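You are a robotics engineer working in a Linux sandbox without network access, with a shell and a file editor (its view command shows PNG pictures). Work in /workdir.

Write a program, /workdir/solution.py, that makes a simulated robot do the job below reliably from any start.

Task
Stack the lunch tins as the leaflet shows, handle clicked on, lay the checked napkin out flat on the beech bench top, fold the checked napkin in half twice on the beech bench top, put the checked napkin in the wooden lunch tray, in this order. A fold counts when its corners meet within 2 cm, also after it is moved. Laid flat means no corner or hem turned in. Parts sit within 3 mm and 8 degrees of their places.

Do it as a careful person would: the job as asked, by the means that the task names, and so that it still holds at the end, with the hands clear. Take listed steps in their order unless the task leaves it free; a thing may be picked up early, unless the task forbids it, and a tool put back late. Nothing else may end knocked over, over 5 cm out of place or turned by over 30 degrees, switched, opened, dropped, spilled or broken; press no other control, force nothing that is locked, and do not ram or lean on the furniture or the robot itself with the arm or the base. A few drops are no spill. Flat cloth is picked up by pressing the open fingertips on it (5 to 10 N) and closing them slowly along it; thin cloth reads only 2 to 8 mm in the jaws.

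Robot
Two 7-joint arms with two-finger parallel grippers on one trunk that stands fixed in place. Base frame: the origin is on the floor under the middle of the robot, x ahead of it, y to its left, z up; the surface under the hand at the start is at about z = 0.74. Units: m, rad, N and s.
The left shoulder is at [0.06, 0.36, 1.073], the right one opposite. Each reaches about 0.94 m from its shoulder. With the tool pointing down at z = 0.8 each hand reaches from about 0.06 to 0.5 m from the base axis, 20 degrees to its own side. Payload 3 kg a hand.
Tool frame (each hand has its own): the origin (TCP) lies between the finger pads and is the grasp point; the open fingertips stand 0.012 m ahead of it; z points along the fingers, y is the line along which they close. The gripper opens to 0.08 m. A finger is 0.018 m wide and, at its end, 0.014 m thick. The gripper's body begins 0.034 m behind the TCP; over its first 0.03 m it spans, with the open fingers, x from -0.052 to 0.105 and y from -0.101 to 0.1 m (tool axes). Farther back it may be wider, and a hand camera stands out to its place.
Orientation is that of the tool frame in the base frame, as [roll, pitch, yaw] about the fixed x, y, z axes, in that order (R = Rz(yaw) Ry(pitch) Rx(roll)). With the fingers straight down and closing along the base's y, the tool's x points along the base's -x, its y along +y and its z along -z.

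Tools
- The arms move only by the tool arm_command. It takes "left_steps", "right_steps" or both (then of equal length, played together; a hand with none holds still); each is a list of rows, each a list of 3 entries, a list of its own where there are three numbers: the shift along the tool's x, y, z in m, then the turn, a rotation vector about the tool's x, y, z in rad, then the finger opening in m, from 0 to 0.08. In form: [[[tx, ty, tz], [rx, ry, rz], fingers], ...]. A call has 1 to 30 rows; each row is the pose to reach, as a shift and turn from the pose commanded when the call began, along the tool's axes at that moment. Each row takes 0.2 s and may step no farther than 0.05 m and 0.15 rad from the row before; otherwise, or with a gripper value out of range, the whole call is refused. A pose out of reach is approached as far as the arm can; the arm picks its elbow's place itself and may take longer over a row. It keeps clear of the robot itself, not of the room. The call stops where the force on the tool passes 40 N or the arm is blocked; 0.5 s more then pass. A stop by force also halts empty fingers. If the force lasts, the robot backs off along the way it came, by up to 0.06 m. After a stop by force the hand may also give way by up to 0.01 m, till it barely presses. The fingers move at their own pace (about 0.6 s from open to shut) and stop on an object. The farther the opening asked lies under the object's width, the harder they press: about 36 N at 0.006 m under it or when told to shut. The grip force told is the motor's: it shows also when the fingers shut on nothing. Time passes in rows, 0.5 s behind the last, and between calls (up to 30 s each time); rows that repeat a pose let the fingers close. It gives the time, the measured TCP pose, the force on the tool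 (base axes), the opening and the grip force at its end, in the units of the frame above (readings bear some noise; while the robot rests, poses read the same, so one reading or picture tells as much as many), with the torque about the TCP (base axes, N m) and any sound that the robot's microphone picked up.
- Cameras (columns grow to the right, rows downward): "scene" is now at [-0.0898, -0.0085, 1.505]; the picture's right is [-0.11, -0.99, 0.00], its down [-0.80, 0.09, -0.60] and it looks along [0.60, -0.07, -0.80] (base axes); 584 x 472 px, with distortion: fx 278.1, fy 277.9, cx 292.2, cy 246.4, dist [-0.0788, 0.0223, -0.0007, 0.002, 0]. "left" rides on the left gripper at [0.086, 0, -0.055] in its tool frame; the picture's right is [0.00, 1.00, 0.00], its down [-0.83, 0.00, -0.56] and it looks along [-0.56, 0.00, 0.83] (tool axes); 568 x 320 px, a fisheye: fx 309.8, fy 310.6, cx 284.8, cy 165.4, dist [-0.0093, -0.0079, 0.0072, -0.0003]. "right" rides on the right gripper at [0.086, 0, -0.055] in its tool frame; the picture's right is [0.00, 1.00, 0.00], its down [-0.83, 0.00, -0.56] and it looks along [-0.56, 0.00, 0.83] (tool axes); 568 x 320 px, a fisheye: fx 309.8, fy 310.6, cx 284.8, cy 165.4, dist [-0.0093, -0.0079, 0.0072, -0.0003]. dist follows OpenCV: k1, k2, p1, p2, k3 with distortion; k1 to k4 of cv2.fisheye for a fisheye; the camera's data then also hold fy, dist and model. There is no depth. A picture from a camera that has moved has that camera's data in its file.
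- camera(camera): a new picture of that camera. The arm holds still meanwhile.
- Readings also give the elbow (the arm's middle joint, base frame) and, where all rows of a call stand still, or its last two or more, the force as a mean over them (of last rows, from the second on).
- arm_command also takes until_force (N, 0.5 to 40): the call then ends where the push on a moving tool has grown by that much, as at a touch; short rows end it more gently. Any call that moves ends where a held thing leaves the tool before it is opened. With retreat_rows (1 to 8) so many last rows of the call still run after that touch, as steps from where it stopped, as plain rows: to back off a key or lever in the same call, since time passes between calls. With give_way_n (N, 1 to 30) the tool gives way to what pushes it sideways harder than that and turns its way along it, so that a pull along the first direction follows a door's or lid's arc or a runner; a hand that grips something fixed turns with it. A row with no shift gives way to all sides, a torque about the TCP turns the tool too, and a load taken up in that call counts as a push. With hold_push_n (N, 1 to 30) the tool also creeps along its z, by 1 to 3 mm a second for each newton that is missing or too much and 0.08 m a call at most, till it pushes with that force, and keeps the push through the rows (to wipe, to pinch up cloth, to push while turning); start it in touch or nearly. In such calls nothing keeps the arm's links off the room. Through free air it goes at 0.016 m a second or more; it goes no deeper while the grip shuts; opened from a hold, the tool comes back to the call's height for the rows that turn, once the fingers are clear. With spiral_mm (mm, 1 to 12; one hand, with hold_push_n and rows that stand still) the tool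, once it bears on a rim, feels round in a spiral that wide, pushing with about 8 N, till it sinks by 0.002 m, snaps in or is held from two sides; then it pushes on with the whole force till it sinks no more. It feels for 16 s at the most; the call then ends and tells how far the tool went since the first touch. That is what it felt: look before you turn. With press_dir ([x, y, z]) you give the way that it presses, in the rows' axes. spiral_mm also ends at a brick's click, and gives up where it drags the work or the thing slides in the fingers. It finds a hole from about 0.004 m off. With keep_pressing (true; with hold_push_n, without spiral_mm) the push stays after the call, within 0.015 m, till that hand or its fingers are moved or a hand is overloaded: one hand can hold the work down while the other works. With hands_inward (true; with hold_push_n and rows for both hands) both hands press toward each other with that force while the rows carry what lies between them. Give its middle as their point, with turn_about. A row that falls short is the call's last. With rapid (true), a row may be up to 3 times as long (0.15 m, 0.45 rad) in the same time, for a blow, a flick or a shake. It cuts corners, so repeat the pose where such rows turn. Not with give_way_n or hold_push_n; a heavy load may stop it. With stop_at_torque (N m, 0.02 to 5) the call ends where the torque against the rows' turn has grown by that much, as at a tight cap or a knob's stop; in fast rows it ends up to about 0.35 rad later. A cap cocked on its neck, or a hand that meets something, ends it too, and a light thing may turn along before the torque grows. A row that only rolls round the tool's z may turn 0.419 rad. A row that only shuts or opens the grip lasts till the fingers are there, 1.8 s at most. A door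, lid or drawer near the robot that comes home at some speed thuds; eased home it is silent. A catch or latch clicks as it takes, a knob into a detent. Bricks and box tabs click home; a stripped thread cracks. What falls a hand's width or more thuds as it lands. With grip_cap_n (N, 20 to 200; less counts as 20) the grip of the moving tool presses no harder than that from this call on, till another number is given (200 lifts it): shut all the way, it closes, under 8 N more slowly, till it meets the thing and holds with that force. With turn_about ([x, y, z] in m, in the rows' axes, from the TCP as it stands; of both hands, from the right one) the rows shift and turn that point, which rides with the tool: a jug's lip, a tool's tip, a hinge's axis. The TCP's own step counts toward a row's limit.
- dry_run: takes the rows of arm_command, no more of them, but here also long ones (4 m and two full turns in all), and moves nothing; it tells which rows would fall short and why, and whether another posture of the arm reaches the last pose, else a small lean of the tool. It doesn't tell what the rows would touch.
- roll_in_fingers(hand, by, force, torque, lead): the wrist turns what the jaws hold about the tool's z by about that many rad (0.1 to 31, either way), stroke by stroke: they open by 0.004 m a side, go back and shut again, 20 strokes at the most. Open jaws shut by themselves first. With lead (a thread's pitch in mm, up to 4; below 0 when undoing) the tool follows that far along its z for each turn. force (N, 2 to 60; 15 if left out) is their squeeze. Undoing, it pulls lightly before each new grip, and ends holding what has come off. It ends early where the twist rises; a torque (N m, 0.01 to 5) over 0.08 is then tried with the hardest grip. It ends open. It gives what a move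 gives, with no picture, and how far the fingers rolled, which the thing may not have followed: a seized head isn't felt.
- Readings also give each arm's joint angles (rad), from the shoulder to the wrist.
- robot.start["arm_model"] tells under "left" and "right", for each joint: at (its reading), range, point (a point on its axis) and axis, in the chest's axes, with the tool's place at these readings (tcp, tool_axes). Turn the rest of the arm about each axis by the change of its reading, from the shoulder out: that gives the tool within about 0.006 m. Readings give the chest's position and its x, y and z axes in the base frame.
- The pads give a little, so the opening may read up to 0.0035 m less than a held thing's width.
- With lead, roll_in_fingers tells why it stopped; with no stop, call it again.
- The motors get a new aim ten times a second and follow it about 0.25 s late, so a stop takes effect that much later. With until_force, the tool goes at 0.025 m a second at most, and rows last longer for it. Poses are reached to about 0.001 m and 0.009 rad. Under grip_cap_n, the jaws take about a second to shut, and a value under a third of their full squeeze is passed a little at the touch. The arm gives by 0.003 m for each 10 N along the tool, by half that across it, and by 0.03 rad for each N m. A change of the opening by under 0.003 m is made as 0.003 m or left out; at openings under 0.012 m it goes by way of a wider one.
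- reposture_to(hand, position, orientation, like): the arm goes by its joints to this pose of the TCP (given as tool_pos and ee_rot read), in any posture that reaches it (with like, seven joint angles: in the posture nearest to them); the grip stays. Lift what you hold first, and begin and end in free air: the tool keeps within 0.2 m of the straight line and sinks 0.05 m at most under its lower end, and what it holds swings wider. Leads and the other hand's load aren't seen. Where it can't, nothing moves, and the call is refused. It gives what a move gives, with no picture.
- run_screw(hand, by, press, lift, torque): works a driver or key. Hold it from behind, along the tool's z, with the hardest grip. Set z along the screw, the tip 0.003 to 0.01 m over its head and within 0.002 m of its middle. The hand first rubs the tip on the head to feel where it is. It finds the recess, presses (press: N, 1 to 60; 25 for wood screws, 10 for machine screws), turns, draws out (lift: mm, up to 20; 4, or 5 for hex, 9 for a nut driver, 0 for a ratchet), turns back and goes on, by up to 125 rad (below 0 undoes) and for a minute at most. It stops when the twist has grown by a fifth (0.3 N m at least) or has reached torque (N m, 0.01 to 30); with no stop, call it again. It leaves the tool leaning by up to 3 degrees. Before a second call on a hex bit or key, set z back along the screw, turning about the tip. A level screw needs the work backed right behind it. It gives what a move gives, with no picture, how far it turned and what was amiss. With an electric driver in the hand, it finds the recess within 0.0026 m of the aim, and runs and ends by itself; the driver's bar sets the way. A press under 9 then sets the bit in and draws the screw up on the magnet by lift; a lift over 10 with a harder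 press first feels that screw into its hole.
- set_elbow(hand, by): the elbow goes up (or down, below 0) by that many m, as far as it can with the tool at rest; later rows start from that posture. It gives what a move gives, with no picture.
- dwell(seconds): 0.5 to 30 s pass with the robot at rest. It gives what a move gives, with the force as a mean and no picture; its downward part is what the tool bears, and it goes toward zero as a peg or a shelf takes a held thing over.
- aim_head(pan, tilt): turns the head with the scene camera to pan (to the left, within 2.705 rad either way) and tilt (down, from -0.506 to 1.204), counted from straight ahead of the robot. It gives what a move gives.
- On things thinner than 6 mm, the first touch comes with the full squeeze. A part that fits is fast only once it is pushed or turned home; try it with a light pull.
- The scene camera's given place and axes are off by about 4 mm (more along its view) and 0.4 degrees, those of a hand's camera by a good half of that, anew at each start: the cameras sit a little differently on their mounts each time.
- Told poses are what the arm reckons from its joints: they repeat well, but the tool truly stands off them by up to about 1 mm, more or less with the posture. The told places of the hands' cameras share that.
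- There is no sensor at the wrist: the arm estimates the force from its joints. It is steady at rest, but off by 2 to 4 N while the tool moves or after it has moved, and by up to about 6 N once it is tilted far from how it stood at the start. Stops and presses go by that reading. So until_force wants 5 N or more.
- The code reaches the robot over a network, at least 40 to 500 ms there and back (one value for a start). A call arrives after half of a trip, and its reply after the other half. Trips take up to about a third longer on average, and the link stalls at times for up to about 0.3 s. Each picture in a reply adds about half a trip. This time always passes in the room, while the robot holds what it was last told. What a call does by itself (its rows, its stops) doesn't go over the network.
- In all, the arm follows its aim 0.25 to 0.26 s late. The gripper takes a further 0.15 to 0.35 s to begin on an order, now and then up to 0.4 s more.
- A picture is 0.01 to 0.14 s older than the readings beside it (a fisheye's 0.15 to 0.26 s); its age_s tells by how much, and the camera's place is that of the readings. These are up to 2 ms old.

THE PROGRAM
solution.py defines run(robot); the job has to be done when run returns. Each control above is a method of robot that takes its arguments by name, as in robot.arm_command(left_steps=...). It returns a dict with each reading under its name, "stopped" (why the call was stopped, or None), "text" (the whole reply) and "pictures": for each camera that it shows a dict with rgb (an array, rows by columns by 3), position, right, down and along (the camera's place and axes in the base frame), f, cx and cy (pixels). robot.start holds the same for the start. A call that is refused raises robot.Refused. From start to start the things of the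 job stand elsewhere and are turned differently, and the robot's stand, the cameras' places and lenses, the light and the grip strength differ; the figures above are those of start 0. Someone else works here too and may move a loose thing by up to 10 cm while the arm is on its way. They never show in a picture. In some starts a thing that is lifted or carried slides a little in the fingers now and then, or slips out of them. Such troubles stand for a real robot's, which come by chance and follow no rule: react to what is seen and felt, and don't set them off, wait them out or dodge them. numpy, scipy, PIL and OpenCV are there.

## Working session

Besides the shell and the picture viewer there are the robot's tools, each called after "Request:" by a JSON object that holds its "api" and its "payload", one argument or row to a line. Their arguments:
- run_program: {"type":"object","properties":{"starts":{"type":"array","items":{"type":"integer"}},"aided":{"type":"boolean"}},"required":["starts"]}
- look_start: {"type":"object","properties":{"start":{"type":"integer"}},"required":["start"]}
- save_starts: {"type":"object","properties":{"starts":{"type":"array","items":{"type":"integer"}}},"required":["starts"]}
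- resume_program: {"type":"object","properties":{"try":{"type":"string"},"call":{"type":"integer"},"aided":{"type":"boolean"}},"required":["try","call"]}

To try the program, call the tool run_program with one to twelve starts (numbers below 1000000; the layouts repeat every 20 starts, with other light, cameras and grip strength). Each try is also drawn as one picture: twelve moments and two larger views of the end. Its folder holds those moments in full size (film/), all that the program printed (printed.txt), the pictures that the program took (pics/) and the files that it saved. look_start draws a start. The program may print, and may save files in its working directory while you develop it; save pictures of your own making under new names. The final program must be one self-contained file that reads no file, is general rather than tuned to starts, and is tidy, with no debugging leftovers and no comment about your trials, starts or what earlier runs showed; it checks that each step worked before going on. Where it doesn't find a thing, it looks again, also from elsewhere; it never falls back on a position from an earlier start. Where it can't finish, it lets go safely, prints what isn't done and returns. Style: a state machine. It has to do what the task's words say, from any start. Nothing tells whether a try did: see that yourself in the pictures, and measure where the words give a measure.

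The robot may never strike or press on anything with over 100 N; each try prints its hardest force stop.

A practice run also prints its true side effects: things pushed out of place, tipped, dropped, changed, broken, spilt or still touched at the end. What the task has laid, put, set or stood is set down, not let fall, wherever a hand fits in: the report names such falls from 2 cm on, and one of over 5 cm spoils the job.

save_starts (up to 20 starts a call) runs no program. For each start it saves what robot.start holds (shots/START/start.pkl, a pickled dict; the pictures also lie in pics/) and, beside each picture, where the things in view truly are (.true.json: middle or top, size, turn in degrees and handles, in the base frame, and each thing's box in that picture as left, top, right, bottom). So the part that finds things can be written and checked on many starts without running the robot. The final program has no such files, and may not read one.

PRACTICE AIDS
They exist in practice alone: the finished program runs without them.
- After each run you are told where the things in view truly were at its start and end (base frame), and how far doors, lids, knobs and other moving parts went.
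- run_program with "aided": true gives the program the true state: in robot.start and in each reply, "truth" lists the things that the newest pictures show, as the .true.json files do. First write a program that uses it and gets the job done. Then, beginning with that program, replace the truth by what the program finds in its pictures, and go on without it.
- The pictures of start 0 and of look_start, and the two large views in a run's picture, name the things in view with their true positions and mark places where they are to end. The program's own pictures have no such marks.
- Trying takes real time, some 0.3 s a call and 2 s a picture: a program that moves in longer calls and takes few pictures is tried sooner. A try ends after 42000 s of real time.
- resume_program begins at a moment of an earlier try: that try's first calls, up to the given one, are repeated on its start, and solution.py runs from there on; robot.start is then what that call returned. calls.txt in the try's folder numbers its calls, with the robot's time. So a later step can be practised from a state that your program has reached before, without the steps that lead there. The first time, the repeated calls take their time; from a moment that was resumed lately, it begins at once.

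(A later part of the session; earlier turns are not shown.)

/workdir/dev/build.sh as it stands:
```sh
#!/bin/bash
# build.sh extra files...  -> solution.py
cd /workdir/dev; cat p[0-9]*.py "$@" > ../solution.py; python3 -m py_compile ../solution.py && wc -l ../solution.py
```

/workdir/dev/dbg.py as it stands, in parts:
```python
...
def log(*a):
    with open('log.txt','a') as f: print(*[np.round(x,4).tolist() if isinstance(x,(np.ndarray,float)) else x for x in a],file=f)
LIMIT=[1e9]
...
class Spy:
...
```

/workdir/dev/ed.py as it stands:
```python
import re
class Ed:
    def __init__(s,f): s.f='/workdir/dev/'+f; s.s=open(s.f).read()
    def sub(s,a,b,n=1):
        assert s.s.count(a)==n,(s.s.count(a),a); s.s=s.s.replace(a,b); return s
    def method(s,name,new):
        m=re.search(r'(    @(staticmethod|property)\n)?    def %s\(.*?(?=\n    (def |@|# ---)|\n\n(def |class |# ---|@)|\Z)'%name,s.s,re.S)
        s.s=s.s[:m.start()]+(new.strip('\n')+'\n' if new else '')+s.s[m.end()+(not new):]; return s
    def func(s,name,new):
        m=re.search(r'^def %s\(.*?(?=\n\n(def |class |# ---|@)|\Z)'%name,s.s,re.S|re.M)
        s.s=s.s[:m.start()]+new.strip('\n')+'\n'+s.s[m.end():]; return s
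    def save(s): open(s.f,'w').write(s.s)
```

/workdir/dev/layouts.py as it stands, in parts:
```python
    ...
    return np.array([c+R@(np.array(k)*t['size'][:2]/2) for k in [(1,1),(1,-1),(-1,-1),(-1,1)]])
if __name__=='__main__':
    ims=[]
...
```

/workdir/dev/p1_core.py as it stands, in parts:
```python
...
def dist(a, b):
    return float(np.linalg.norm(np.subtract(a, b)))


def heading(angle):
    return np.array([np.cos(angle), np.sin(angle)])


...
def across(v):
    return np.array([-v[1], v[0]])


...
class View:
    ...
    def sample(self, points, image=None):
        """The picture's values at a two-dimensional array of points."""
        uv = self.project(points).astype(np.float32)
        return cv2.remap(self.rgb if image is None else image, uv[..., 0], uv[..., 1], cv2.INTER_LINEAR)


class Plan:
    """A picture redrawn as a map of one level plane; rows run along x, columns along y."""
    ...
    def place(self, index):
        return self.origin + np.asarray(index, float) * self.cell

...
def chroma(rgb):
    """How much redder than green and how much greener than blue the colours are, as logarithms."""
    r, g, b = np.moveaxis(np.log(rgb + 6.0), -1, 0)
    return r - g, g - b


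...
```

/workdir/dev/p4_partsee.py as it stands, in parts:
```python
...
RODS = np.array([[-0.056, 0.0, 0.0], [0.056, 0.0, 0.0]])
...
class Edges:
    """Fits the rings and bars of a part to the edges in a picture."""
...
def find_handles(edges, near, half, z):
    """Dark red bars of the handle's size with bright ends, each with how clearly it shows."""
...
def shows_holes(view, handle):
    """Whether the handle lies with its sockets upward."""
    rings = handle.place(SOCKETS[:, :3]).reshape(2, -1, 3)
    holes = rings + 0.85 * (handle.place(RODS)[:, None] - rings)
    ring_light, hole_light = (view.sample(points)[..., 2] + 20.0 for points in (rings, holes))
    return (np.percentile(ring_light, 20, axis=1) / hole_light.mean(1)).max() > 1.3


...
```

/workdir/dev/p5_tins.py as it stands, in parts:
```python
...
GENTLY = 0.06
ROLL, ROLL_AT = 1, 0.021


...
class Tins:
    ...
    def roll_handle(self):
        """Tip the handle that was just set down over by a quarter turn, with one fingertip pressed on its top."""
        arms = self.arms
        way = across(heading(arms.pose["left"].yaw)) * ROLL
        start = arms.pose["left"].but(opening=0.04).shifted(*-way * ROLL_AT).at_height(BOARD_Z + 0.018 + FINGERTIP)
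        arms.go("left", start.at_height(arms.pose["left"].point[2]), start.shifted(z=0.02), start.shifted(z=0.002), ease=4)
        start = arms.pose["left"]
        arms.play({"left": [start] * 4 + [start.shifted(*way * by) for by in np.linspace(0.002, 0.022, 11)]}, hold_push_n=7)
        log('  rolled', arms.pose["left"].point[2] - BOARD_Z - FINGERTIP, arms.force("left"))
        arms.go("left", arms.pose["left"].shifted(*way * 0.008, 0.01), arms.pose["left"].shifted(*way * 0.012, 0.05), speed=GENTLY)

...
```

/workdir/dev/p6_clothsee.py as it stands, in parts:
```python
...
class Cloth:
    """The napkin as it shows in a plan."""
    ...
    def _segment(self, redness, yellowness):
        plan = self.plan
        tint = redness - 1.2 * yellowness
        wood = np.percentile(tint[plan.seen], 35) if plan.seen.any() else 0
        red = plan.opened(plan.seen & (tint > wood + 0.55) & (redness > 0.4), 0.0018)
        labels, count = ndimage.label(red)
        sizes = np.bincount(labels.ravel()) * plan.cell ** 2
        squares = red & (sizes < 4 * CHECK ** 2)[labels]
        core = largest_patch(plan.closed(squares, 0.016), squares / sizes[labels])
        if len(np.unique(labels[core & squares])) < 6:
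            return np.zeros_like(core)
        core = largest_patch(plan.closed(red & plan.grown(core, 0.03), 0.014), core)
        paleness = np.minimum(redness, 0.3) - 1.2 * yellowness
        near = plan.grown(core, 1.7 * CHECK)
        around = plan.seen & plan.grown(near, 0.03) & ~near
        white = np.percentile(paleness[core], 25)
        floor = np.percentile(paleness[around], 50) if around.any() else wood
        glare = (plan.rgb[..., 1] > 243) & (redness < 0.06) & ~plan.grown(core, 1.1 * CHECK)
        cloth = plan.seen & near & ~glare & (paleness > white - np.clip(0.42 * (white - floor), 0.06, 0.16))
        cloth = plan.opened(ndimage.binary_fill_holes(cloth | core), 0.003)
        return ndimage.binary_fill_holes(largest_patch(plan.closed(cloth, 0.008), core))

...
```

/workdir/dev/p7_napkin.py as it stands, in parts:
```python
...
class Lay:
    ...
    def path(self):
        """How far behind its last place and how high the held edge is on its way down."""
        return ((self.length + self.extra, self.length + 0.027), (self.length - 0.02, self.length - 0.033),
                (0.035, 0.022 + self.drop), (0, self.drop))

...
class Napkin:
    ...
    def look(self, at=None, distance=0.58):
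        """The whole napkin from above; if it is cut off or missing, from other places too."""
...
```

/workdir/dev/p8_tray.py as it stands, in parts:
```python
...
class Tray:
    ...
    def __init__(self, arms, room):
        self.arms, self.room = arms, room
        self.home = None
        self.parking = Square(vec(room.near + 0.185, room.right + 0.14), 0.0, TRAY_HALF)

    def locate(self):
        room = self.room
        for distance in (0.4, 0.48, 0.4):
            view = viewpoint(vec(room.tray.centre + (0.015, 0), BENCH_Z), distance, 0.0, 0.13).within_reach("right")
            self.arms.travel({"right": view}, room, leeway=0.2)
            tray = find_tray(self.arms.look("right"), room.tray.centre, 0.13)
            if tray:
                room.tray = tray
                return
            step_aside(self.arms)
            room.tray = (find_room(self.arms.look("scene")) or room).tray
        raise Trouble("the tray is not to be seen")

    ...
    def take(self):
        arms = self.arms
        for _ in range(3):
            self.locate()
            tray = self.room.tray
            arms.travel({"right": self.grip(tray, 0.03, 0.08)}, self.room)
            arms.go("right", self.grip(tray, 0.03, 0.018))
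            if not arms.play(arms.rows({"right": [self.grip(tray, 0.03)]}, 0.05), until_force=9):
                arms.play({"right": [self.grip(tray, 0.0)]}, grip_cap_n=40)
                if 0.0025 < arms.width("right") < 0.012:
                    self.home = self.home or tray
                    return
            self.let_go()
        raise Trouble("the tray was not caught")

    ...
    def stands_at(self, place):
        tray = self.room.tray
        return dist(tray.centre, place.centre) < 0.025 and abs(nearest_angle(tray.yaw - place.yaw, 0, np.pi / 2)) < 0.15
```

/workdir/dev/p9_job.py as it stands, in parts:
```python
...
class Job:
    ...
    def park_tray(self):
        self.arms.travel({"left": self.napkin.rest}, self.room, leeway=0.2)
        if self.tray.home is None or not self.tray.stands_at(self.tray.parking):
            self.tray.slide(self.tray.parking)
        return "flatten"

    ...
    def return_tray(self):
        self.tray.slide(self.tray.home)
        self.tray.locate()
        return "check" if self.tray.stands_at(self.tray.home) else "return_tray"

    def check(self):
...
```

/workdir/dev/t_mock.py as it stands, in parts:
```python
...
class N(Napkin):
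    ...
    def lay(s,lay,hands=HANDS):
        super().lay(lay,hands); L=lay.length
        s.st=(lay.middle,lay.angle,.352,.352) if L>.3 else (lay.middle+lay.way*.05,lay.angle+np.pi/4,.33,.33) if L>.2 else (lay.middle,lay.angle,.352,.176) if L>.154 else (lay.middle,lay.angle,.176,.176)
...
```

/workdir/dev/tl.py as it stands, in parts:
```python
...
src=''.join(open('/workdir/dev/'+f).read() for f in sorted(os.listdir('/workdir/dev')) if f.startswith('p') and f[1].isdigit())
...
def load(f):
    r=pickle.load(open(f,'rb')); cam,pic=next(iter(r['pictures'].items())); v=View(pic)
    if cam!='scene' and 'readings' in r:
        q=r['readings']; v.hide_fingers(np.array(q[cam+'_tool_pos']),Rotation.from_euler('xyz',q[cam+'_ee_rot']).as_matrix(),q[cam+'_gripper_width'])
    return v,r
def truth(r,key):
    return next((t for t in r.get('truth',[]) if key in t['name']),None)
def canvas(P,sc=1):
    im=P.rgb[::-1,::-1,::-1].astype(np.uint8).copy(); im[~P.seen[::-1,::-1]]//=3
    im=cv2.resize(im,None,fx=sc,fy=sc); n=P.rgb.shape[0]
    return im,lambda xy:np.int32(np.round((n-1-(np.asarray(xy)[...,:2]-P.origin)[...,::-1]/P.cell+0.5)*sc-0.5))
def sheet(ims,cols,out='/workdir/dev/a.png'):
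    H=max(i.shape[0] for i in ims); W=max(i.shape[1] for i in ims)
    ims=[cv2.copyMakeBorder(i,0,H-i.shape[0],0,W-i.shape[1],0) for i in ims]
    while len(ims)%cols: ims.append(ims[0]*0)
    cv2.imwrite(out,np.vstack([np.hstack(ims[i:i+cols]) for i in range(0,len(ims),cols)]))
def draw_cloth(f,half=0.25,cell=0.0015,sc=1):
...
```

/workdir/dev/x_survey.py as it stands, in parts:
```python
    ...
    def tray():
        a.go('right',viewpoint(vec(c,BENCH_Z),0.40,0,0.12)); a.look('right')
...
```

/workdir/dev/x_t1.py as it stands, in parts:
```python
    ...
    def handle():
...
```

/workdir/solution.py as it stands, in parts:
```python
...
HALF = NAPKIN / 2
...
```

View /workdir/dev/a.png

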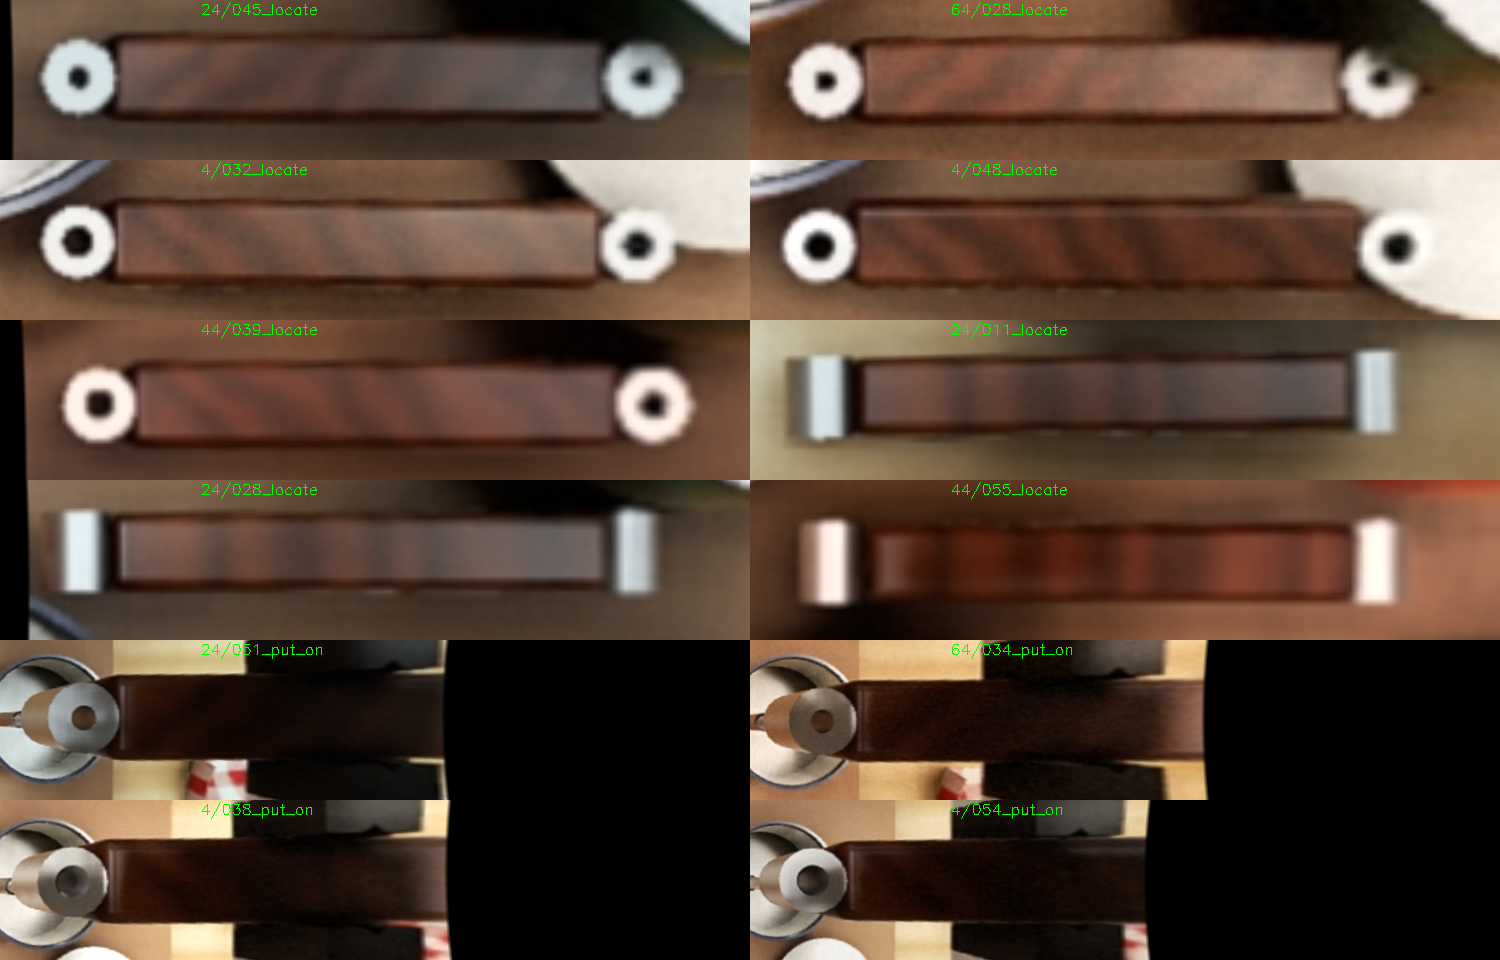

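```bash
cd /workdir/dev; cat > t_h7.py <<'E'
from tl import *
def hole(view,handle):
    end=min(handle.place(RODS),key=lambda e:dist(e,view.place))
    x,y=np.mgrid[-0.009:0.0091:0.0003,-0.009:0.0091:0.0003]
    light=view.sample(end+np.dstack([x,y,0*x]))[...,2].astype(float)+10
    out=[]
    for cx,cy in product(np.arange(-0.0024,0.0025,0.0006),repeat=2):
        r=np.hypot(x-cx,y-cy); ringl=light[(r>0.0043)&(r<0.0058)]
        out.append((np.percentile(ringl,20)/light[r<0.002].mean(), light[r<0.004].mean()/np.median(ringl), light[r<0.0012].mean()/np.median(ringl)))
    c,m,d=max(out)
    return c,0.004*np.sqrt(max(1-m,0)/max(1-d,.1))*1000,d
for f in sorted(glob.glob('../runs/02[678]_start*/*_locate.pkl')):
    v,r=load(f); t=[t for t in r.get('truth',[]) if 'handle' in t['name'] and 'urn' not in t['name']]
    if not t: continue
    t=t[0]; c=np.array(t['centre']); q=r['readings']
    if dist(q['left_tool_pos'][:2],c[:2])>0.025: continue
    e=Edges(v); hs=find_handles(e,c[:2],0.1,0.768 if c[2]>0.756 else 0.757)
    hs=[h for h in hs if dist(h[1].point[:2],c[:2])<0.02]
    if not hs: print(f[8:],'none'); continue
    h=max(hs,key=lambda h:h[0])[1]
    print(f[8:-11],'tilt',t.get('tilt'),shows_holes(v,h),np.round(hole(v,h),2))
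E
python3 t_h7.py
```

```text
026_start18/034 tilt 0 True [4.31 2.14 0.07]
026_start18/046 tilt 0 True [4.32 2.16 0.07]
026_start18/059 tilt 0 True [4.26 2.12 0.08]
027_start1/052 tilt 0 True [3.71 2.05 0.13]
027_start14/091 tilt 0 True [2.97 1.89 0.13]
027_start17/052 tilt 10 True [1.07 2.93 0.84]
027_start17/066 tilt 0 True [5.57 2.25 0.11]
027_start18/065 tilt 0 True [4.26 2.07 0.09]
027_start2/052 tilt 0 True [4.11 2.22 0.15]
027_start24/052 tilt 90 False [0.48 1.   1.03]
027_start24/060 tilt 90 False [0.6  0.   1.11]
027_start24/070 tilt 90 False [0.43 0.   1.13]
027_start24/078 tilt 90 False [0.43 0.   1.13]
027_start24/088 tilt 90 False [0.63 0.   1.1 ]
027_start24/096 tilt 90 False [0.62 0.   1.08]
027_start4/066 tilt 90 False [0.71 0.   0.95]
027_start4/074 tilt 90 False [0.77 0.   0.9 ]
027_start4/084 tilt 90 False [0.55 0.   1.09]
027_start4/088 tilt 90 False [0.62 0.   1.05]
027_start4/092 tilt 90 False [0.68 0.   1.04]
027_start4/102 tilt 90 False [0.6  0.   1.05]
027_start4/106 tilt 90 False [0.63 0.   1.06]
027_start4/110 tilt 90 False [0.67 0.   1.  ]
027_start5/052 tilt 0 True [4.07 2.19 0.19]
027_start5/065 tilt 90 False [0.54 0.   1.3 ]
027_start5/073 tilt 90 False [0.55 0.   1.19]
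027_start5/088 tilt 90 False [1.3  2.45 0.37]
027_start5/092 tilt 90 False [1.52 2.57 0.3 ]
027_start5/100 tilt 90 False [0.46 0.   1.6 ]
027_start7/052 tilt 0 True [4.92 2.15 0.07]
028_start24/011 tilt 90 False [0.49 0.   1.22]
028_start24/028 tilt 90 False [0.89 1.38 0.58]
028_start24/045 tilt 0 True [3.61 2.17 0.14]
028_start4/015 tilt 90 False [0.49 2.82 1.05]
028_start4/032 tilt 180 True [11.3   3.04  0.08]
028_start4/048 tilt 172 True [14.5   2.96  0.05]
028_start44/011 tilt 90 False [0.55 0.   1.1 ]
028_start44/024 tilt 90 False [0.62 0.   1.08]
028_start44/039 tilt 180 True [9.04 2.92 0.09]
028_start44/055 tilt 90 False [0.82 1.49 0.43]
028_start64/011 tilt 90 False [0.48 1.9  1.  ]
028_start64/028 tilt 0 True [3.63 2.11 0.1 ]
```

```bash
cd /workdir/dev; cat > /tmp/e.py <<'E'
import sys; sys.path.insert(0,'/workdir/dev')
from ed import Ed
e=Ed('p4_partsee.py')
e.func('shows_holes','''
def lies_upright(view, handle):
    """Whether the handle's sockets show the narrow ends of their holes; on its side they show none."""
    x, y = np.mgrid[-0.009:0.0091:0.0003, -0.009:0.0091:0.0003]
    holes = []
    for end in handle.place(RODS):
        light = view.sample(end + np.dstack([x, y, 0 * x]))[..., 2] + 10.0
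        for dx, dy in product(np.linspace(-0.0024, 0.0024, 9), repeat=2):
            r = np.hypot(x - dx, y - dy)
            rim, core, disc = light[abs(r - 0.005) < 0.0008], light[r < 0.0012].mean(), light[r < 0.004].mean()
            dark_share = (np.median(rim) - disc) / max(np.median(rim) - core, 1)
            holes.append((np.percentile(rim, 20) / light[r < 0.002].mean(), dark_share))
    contrast, dark_share = max(holes)
    log('  holes', contrast, dark_share)
    return contrast > 1.9 and dark_share < 0.43
''').save()
e=Ed('p5_tins.py')
e.sub('ROLL, ROLL_AT = 1, 0.021\n','')
e.sub('way = across(heading(arms.pose["left"].yaw)) * ROLL','way = -across(heading(arms.pose["left"].yaw))')
e.sub('ROLL_AT','0.021')
e.sub('shows_holes','lies_upright').save()
E
python3 /tmp/e.py; sed -i 's/shows_holes(v,h),np.round(hole(v,h),2))/lies_upright(v,h))/; s/^from tl import \*/from tl import *\nimport tl; tl.log=lambda *a: print(np.round(a[1:],2),end=" ")/' t_h7.py; python3 t_h7.py | cut -c1-50 | paste - - -; grep -n "ROLL" x_all.py | head
```

```text
[4.31 0.29] 026_start18/034 tilt 0 True	[4.32 0.29] 026_start18/046 tilt 0 True	[4.26 0.28] 026_start18/059 tilt 0 True
[3.71 0.26] 027_start1/052 tilt 0 True	[2.97 0.22] 027_start14/091 tilt 0 True	[2.75 0.23] 027_start17/052 tilt 10 True
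[5.57 0.32] 027_start17/066 tilt 0 True	[4.26 0.27] 027_start18/065 tilt 0 True	[4.11 0.31] 027_start2/052 tilt 0 True
[  0.8  -28.22] 027_start24/052 tilt 90 False	[  0.77 -29.12] 027_start24/060 tilt 90 False	[  0.84 -25.6 ] 027_start24/070 tilt 90 False
[  0.82 -30.01] 027_start24/078 tilt 90 False	[  0.75 -22.86] 027_start24/088 tilt 90 False	[  0.8  -11.93] 027_start24/096 tilt 90 False
[  0.82 -21.77] 027_start4/066 tilt 90 False	[  0.81 -19.79] 027_start4/074 tilt 90 False	[  0.83 -24.01] 027_start4/084 tilt 90 False
[  0.85 -29.27] 027_start4/088 tilt 90 False	[  0.82 -19.39] 027_start4/092 tilt 90 False	[  0.86 -27.39] 027_start4/102 tilt 90 False
[  0.84 -29.25] 027_start4/106 tilt 90 False	[  0.85 -26.51] 027_start4/110 tilt 90 False	[4.27 0.3 ] 027_start5/052 tilt 0 True
[ 0.89 -8.25] 027_start5/065 tilt 90 False	[ 0.75 -0.56] 027_start5/073 tilt 90 False	[1.24 0.37] 027_start5/088 tilt 90 False
[1.5  0.41] 027_start5/092 tilt 90 False	[  0.64 -22.72] 027_start5/100 tilt 90 False	[4.92 0.29] 027_start7/052 tilt 0 True
[  0.67 -20.35] 028_start24/011 tilt 90 False	[0.85 0.15] 028_start24/028 tilt 90 False	[3.61 0.29] 028_start24/045 tilt 0 True
[  0.72 -20.26] 028_start4/015 tilt 90 False	[11.3   0.58] 028_start4/032 tilt 180 False	[14.5   0.55] 028_start4/048 tilt 172 False
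[  0.72 -24.74] 028_start44/011 tilt 90 False	[ 0.9  -1.84] 028_start44/024 tilt 90 False	[9.04 0.53] 028_start44/039 tilt 180 False
[ 0.98 -1.85] 028_start44/055 tilt 90 False	[1.03 0.04] 028_start64/011 tilt 90 False	[3.63 0.28] 028_start64/028 tilt 0 True
```

```bash
cd /workdir/dev; cat > /tmp/a.py <<'E'
import sys; sys.path.insert(0,'/workdir/dev')
from tl import *
ims=[]
for f in ['028_start3/135_folded','032_start10/024_folded']:
    f='/workdir/runs/%s.pkl'%f
    ims.append(draw_cloth(f,0.19,0.0009))
    v,r=load(f); P=Plan(v,truth(r,'napkin')['centre'],0.19,0.747,0.0009); red,yel=chroma(cv2.GaussianBlur(P.rgb,(0,0),0.7))
    for m in (np.minimum(red,0.3)-1.2*yel,-yel):
        ims.append(cv2.applyColorMap(np.uint8(np.clip(m[::-1,::-1]*200+170,0,255)),cv2.COLORMAP_JET))
sheet(ims,3)
E
python3 /tmp/a.py
```

```text
(no output)
```

View /workdir/dev/a.png

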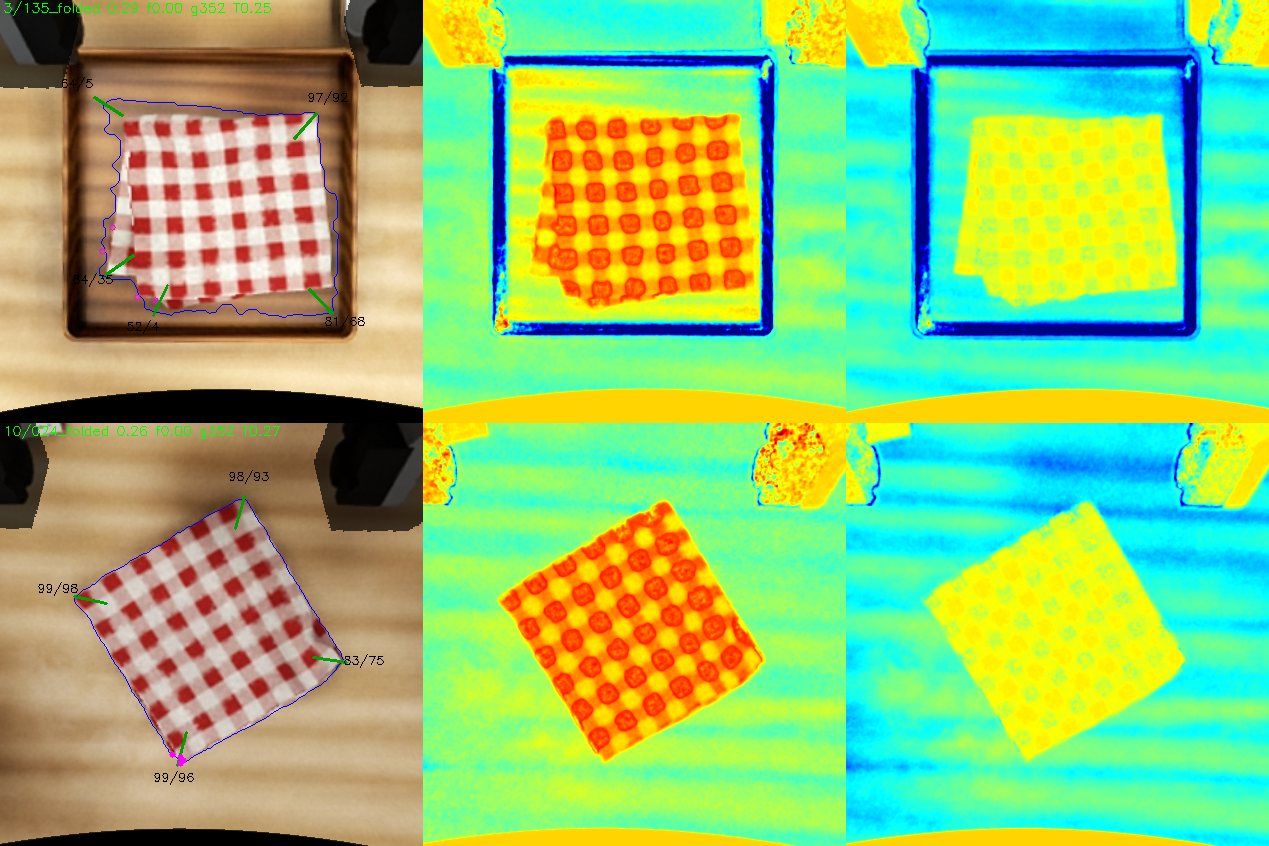

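```bash
cd /workdir/dev; cat > /tmp/a.py <<'E'
import sys; sys.path.insert(0,'/workdir/dev')
import tl
from tl import *
src2=tl.src.replace('paleness = np.minimum(redness, 0.3) - 1.2 * yellowness','paleness = 0.4 * np.minimum(redness, 0.3) - 1.2 * yellowness')
G={'log':lambda *a:0,'__name__':'tl'}; exec(compile(src2,'p2','exec'),G); C2=G['Cloth']
rows=[]
for f in sorted(glob.glob('/workdir/runs/029_start*/*.pkl'))+['/workdir/runs/028_start3/135_folded.pkl']:
    if not any(k in f for k in('flatten','far_end','apex','folded')): continue
    v,r=load(f); t=truth(r,'napkin')
    if not t: continue
    P=Plan(v,t['centre'],0.3,0.742,0.0013); a,b=Cloth(P),C2(P)
    rows.append(((a.mask&~b.mask).sum()*.0013**2*1e4,(b.mask&~a.mask).sum()*.0013**2*1e4,f,P,a,b))
print(len(rows),np.percentile([r[0] for r in rows],[50,90]),np.percentile([r[1] for r in rows],[50,90]))
rows.sort(key=lambda r:-max(r[:2])); ims=[]
for x,y,f,P,a,b in rows[:6]:
    im,px=canvas(P,1)
    for c,col in((a,(255,0,0)),(b,(0,200,0))):
        if len(c.outline): cv2.polylines(im,[px(c.outline)],True,col)
    cv2.putText(im,f.split('start')[-1][:-4]+' %.0f %.0f'%(x,y),(3,12),0,.45,(0,255,0)); ims.append(im)
sheet(ims,3)
E
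python3 /tmp/a.py
```

```text
179 [ 4.732   10.55574] [1.8759  3.91066]
```

View /workdir/dev/a.png

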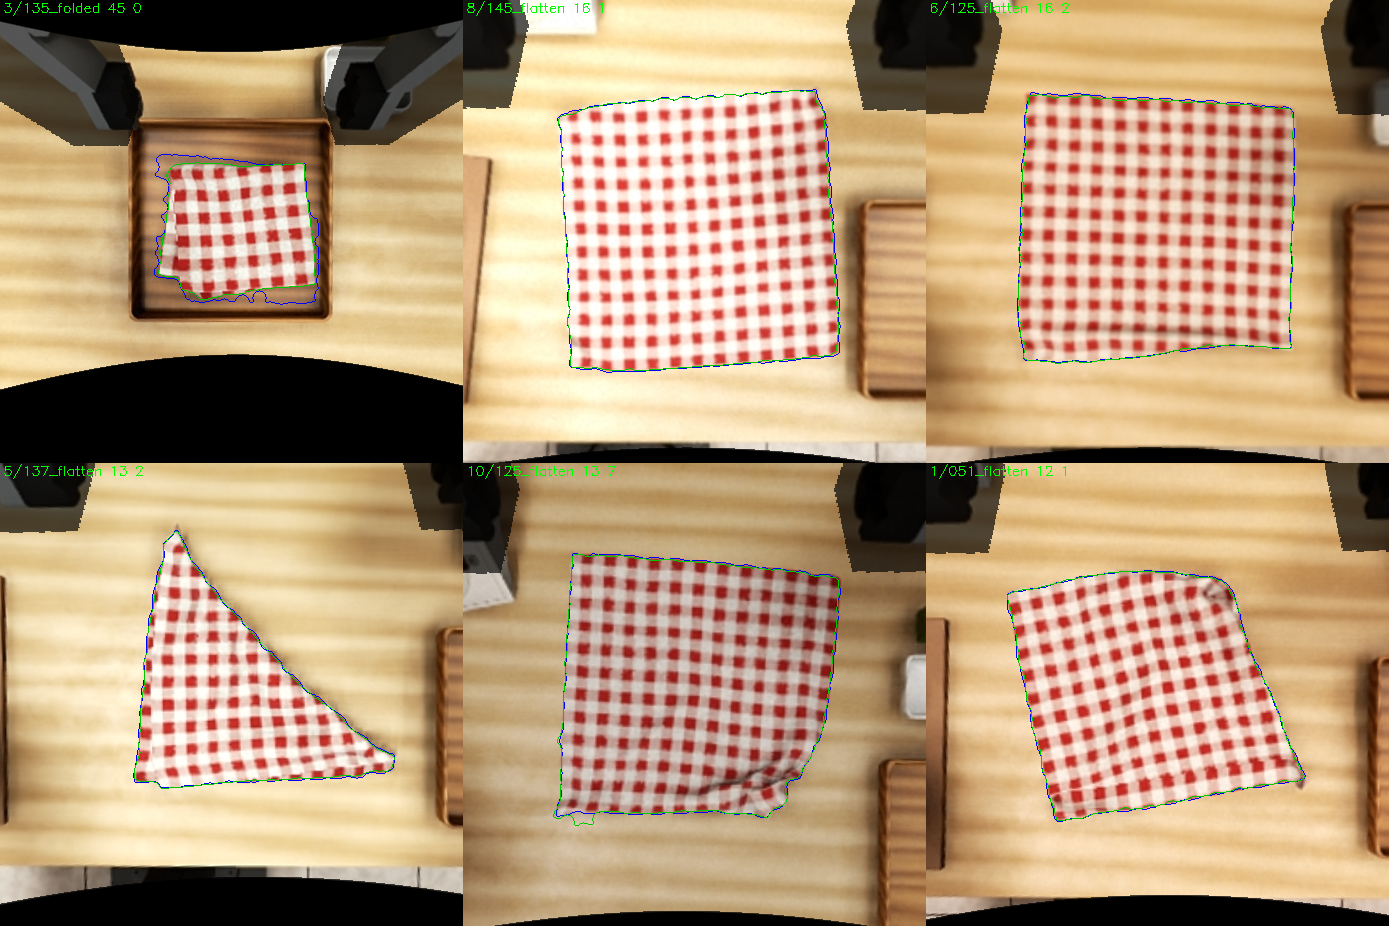

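```bash
cd /workdir/dev; cat > /tmp/e.py <<'E'
import sys; sys.path.insert(0,'/workdir/dev')
from ed import Ed
e=Ed('p6_clothsee.py')
e.sub('''        paleness = np.minimum(redness, 0.3) - 1.2 * yellowness
''','')
e.sub('''        white = np.percentile(paleness[core], 25)
''','''        on_red_wood = around.any() and np.median(redness[around]) > np.percentile(redness[core], 10) + 0.2
        paleness = np.minimum(redness, 0.3) * (0.4 if on_red_wood else 1) - 1.2 * yellowness
        white = np.percentile(paleness[core], 25)
''').save()
e=Ed('p9_job.py')
e.sub('''        if self.tray.home is None or not self.tray.stands_at(self.tray.parking):
''','''        self.tray.locate()
        if not self.tray.stands_at(self.tray.parking):
''').save()
e=Ed('p8_tray.py')
e.sub('''                room.tray = tray
                return
''','''                room.tray, self.home = tray, self.home or tray
                return
''')
e.sub('''                    self.home = self.home or tray
''','''                    self.home, self.moved = self.home if self.moved else tray, True
''')
e.sub('''        self.home = None
''','''        self.home, self.moved = None, False
''').save()
E
python3 /tmp/e.py; cat > /tmp/a.py <<'E'
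import sys; sys.path.insert(0,'/workdir/dev')
from tl import *
for f in ['028_start3/135_folded','032_start10/024_folded']:
    v,r=load('/workdir/runs/%s.pkl'%f); c=Cloth(Plan(v,truth(r,'napkin')['centre'],0.19,0.747,0.0009)); print(c.area/HALF**2)
E
python3 /tmp/a.py; cat > x_34.py <<'E'
class TNapkin(Napkin):
    def hoist(s,lay):
        super().hoist(lay)
        if lay.length<0.2: s.hung()
    def hung(s): s.arms.look('scene')
Napkin0=Napkin; Napkin=TNapkin
class TJob(Job):
    def park_tray(s):
        s.robot.cloth=1; return super().park_tray()
def run(robot):
    LIMIT[0]=600
    try: TJob(Spy(robot)).run()
    except Quit: pass
E
python3 t_mock.py 2,6,18 && ./build.sh dbg.py x_34.py
```

```text
0.9768323863636365
1.0119508651859503
2 ok 68 249 cpu 14
6 ok 69 248 cpu 3
18 ok 69 248 cpu 18
1987 ../solution.py
```

```bash
cd /workdir/dev; cat > /tmp/e.py <<'E'
import sys; sys.path.insert(0,'/workdir/dev')
from ed import Ed
e=Ed('p9_job.py')
e.sub('''        if not self.tray.stands_at(self.tray.parking):
''','''        if self.tray.home is None or not self.tray.stands_at(self.tray.parking):
''').save()
e=Ed('p8_tray.py')
e.sub('''                room.tray, self.home = tray, self.home or tray
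''','''                room.tray = tray
''')
e.sub('''                    self.home, self.moved = self.home if self.moved else tray, True
''','''                    self.home = self.home or tray
''')
e.sub('''        self.home, self.moved = None, False
''','''        self.home = None
''').save()
E
python3 /tmp/e.py; ./build.sh dbg.py x_34.py
```

```text
1987 ../solution.py
```

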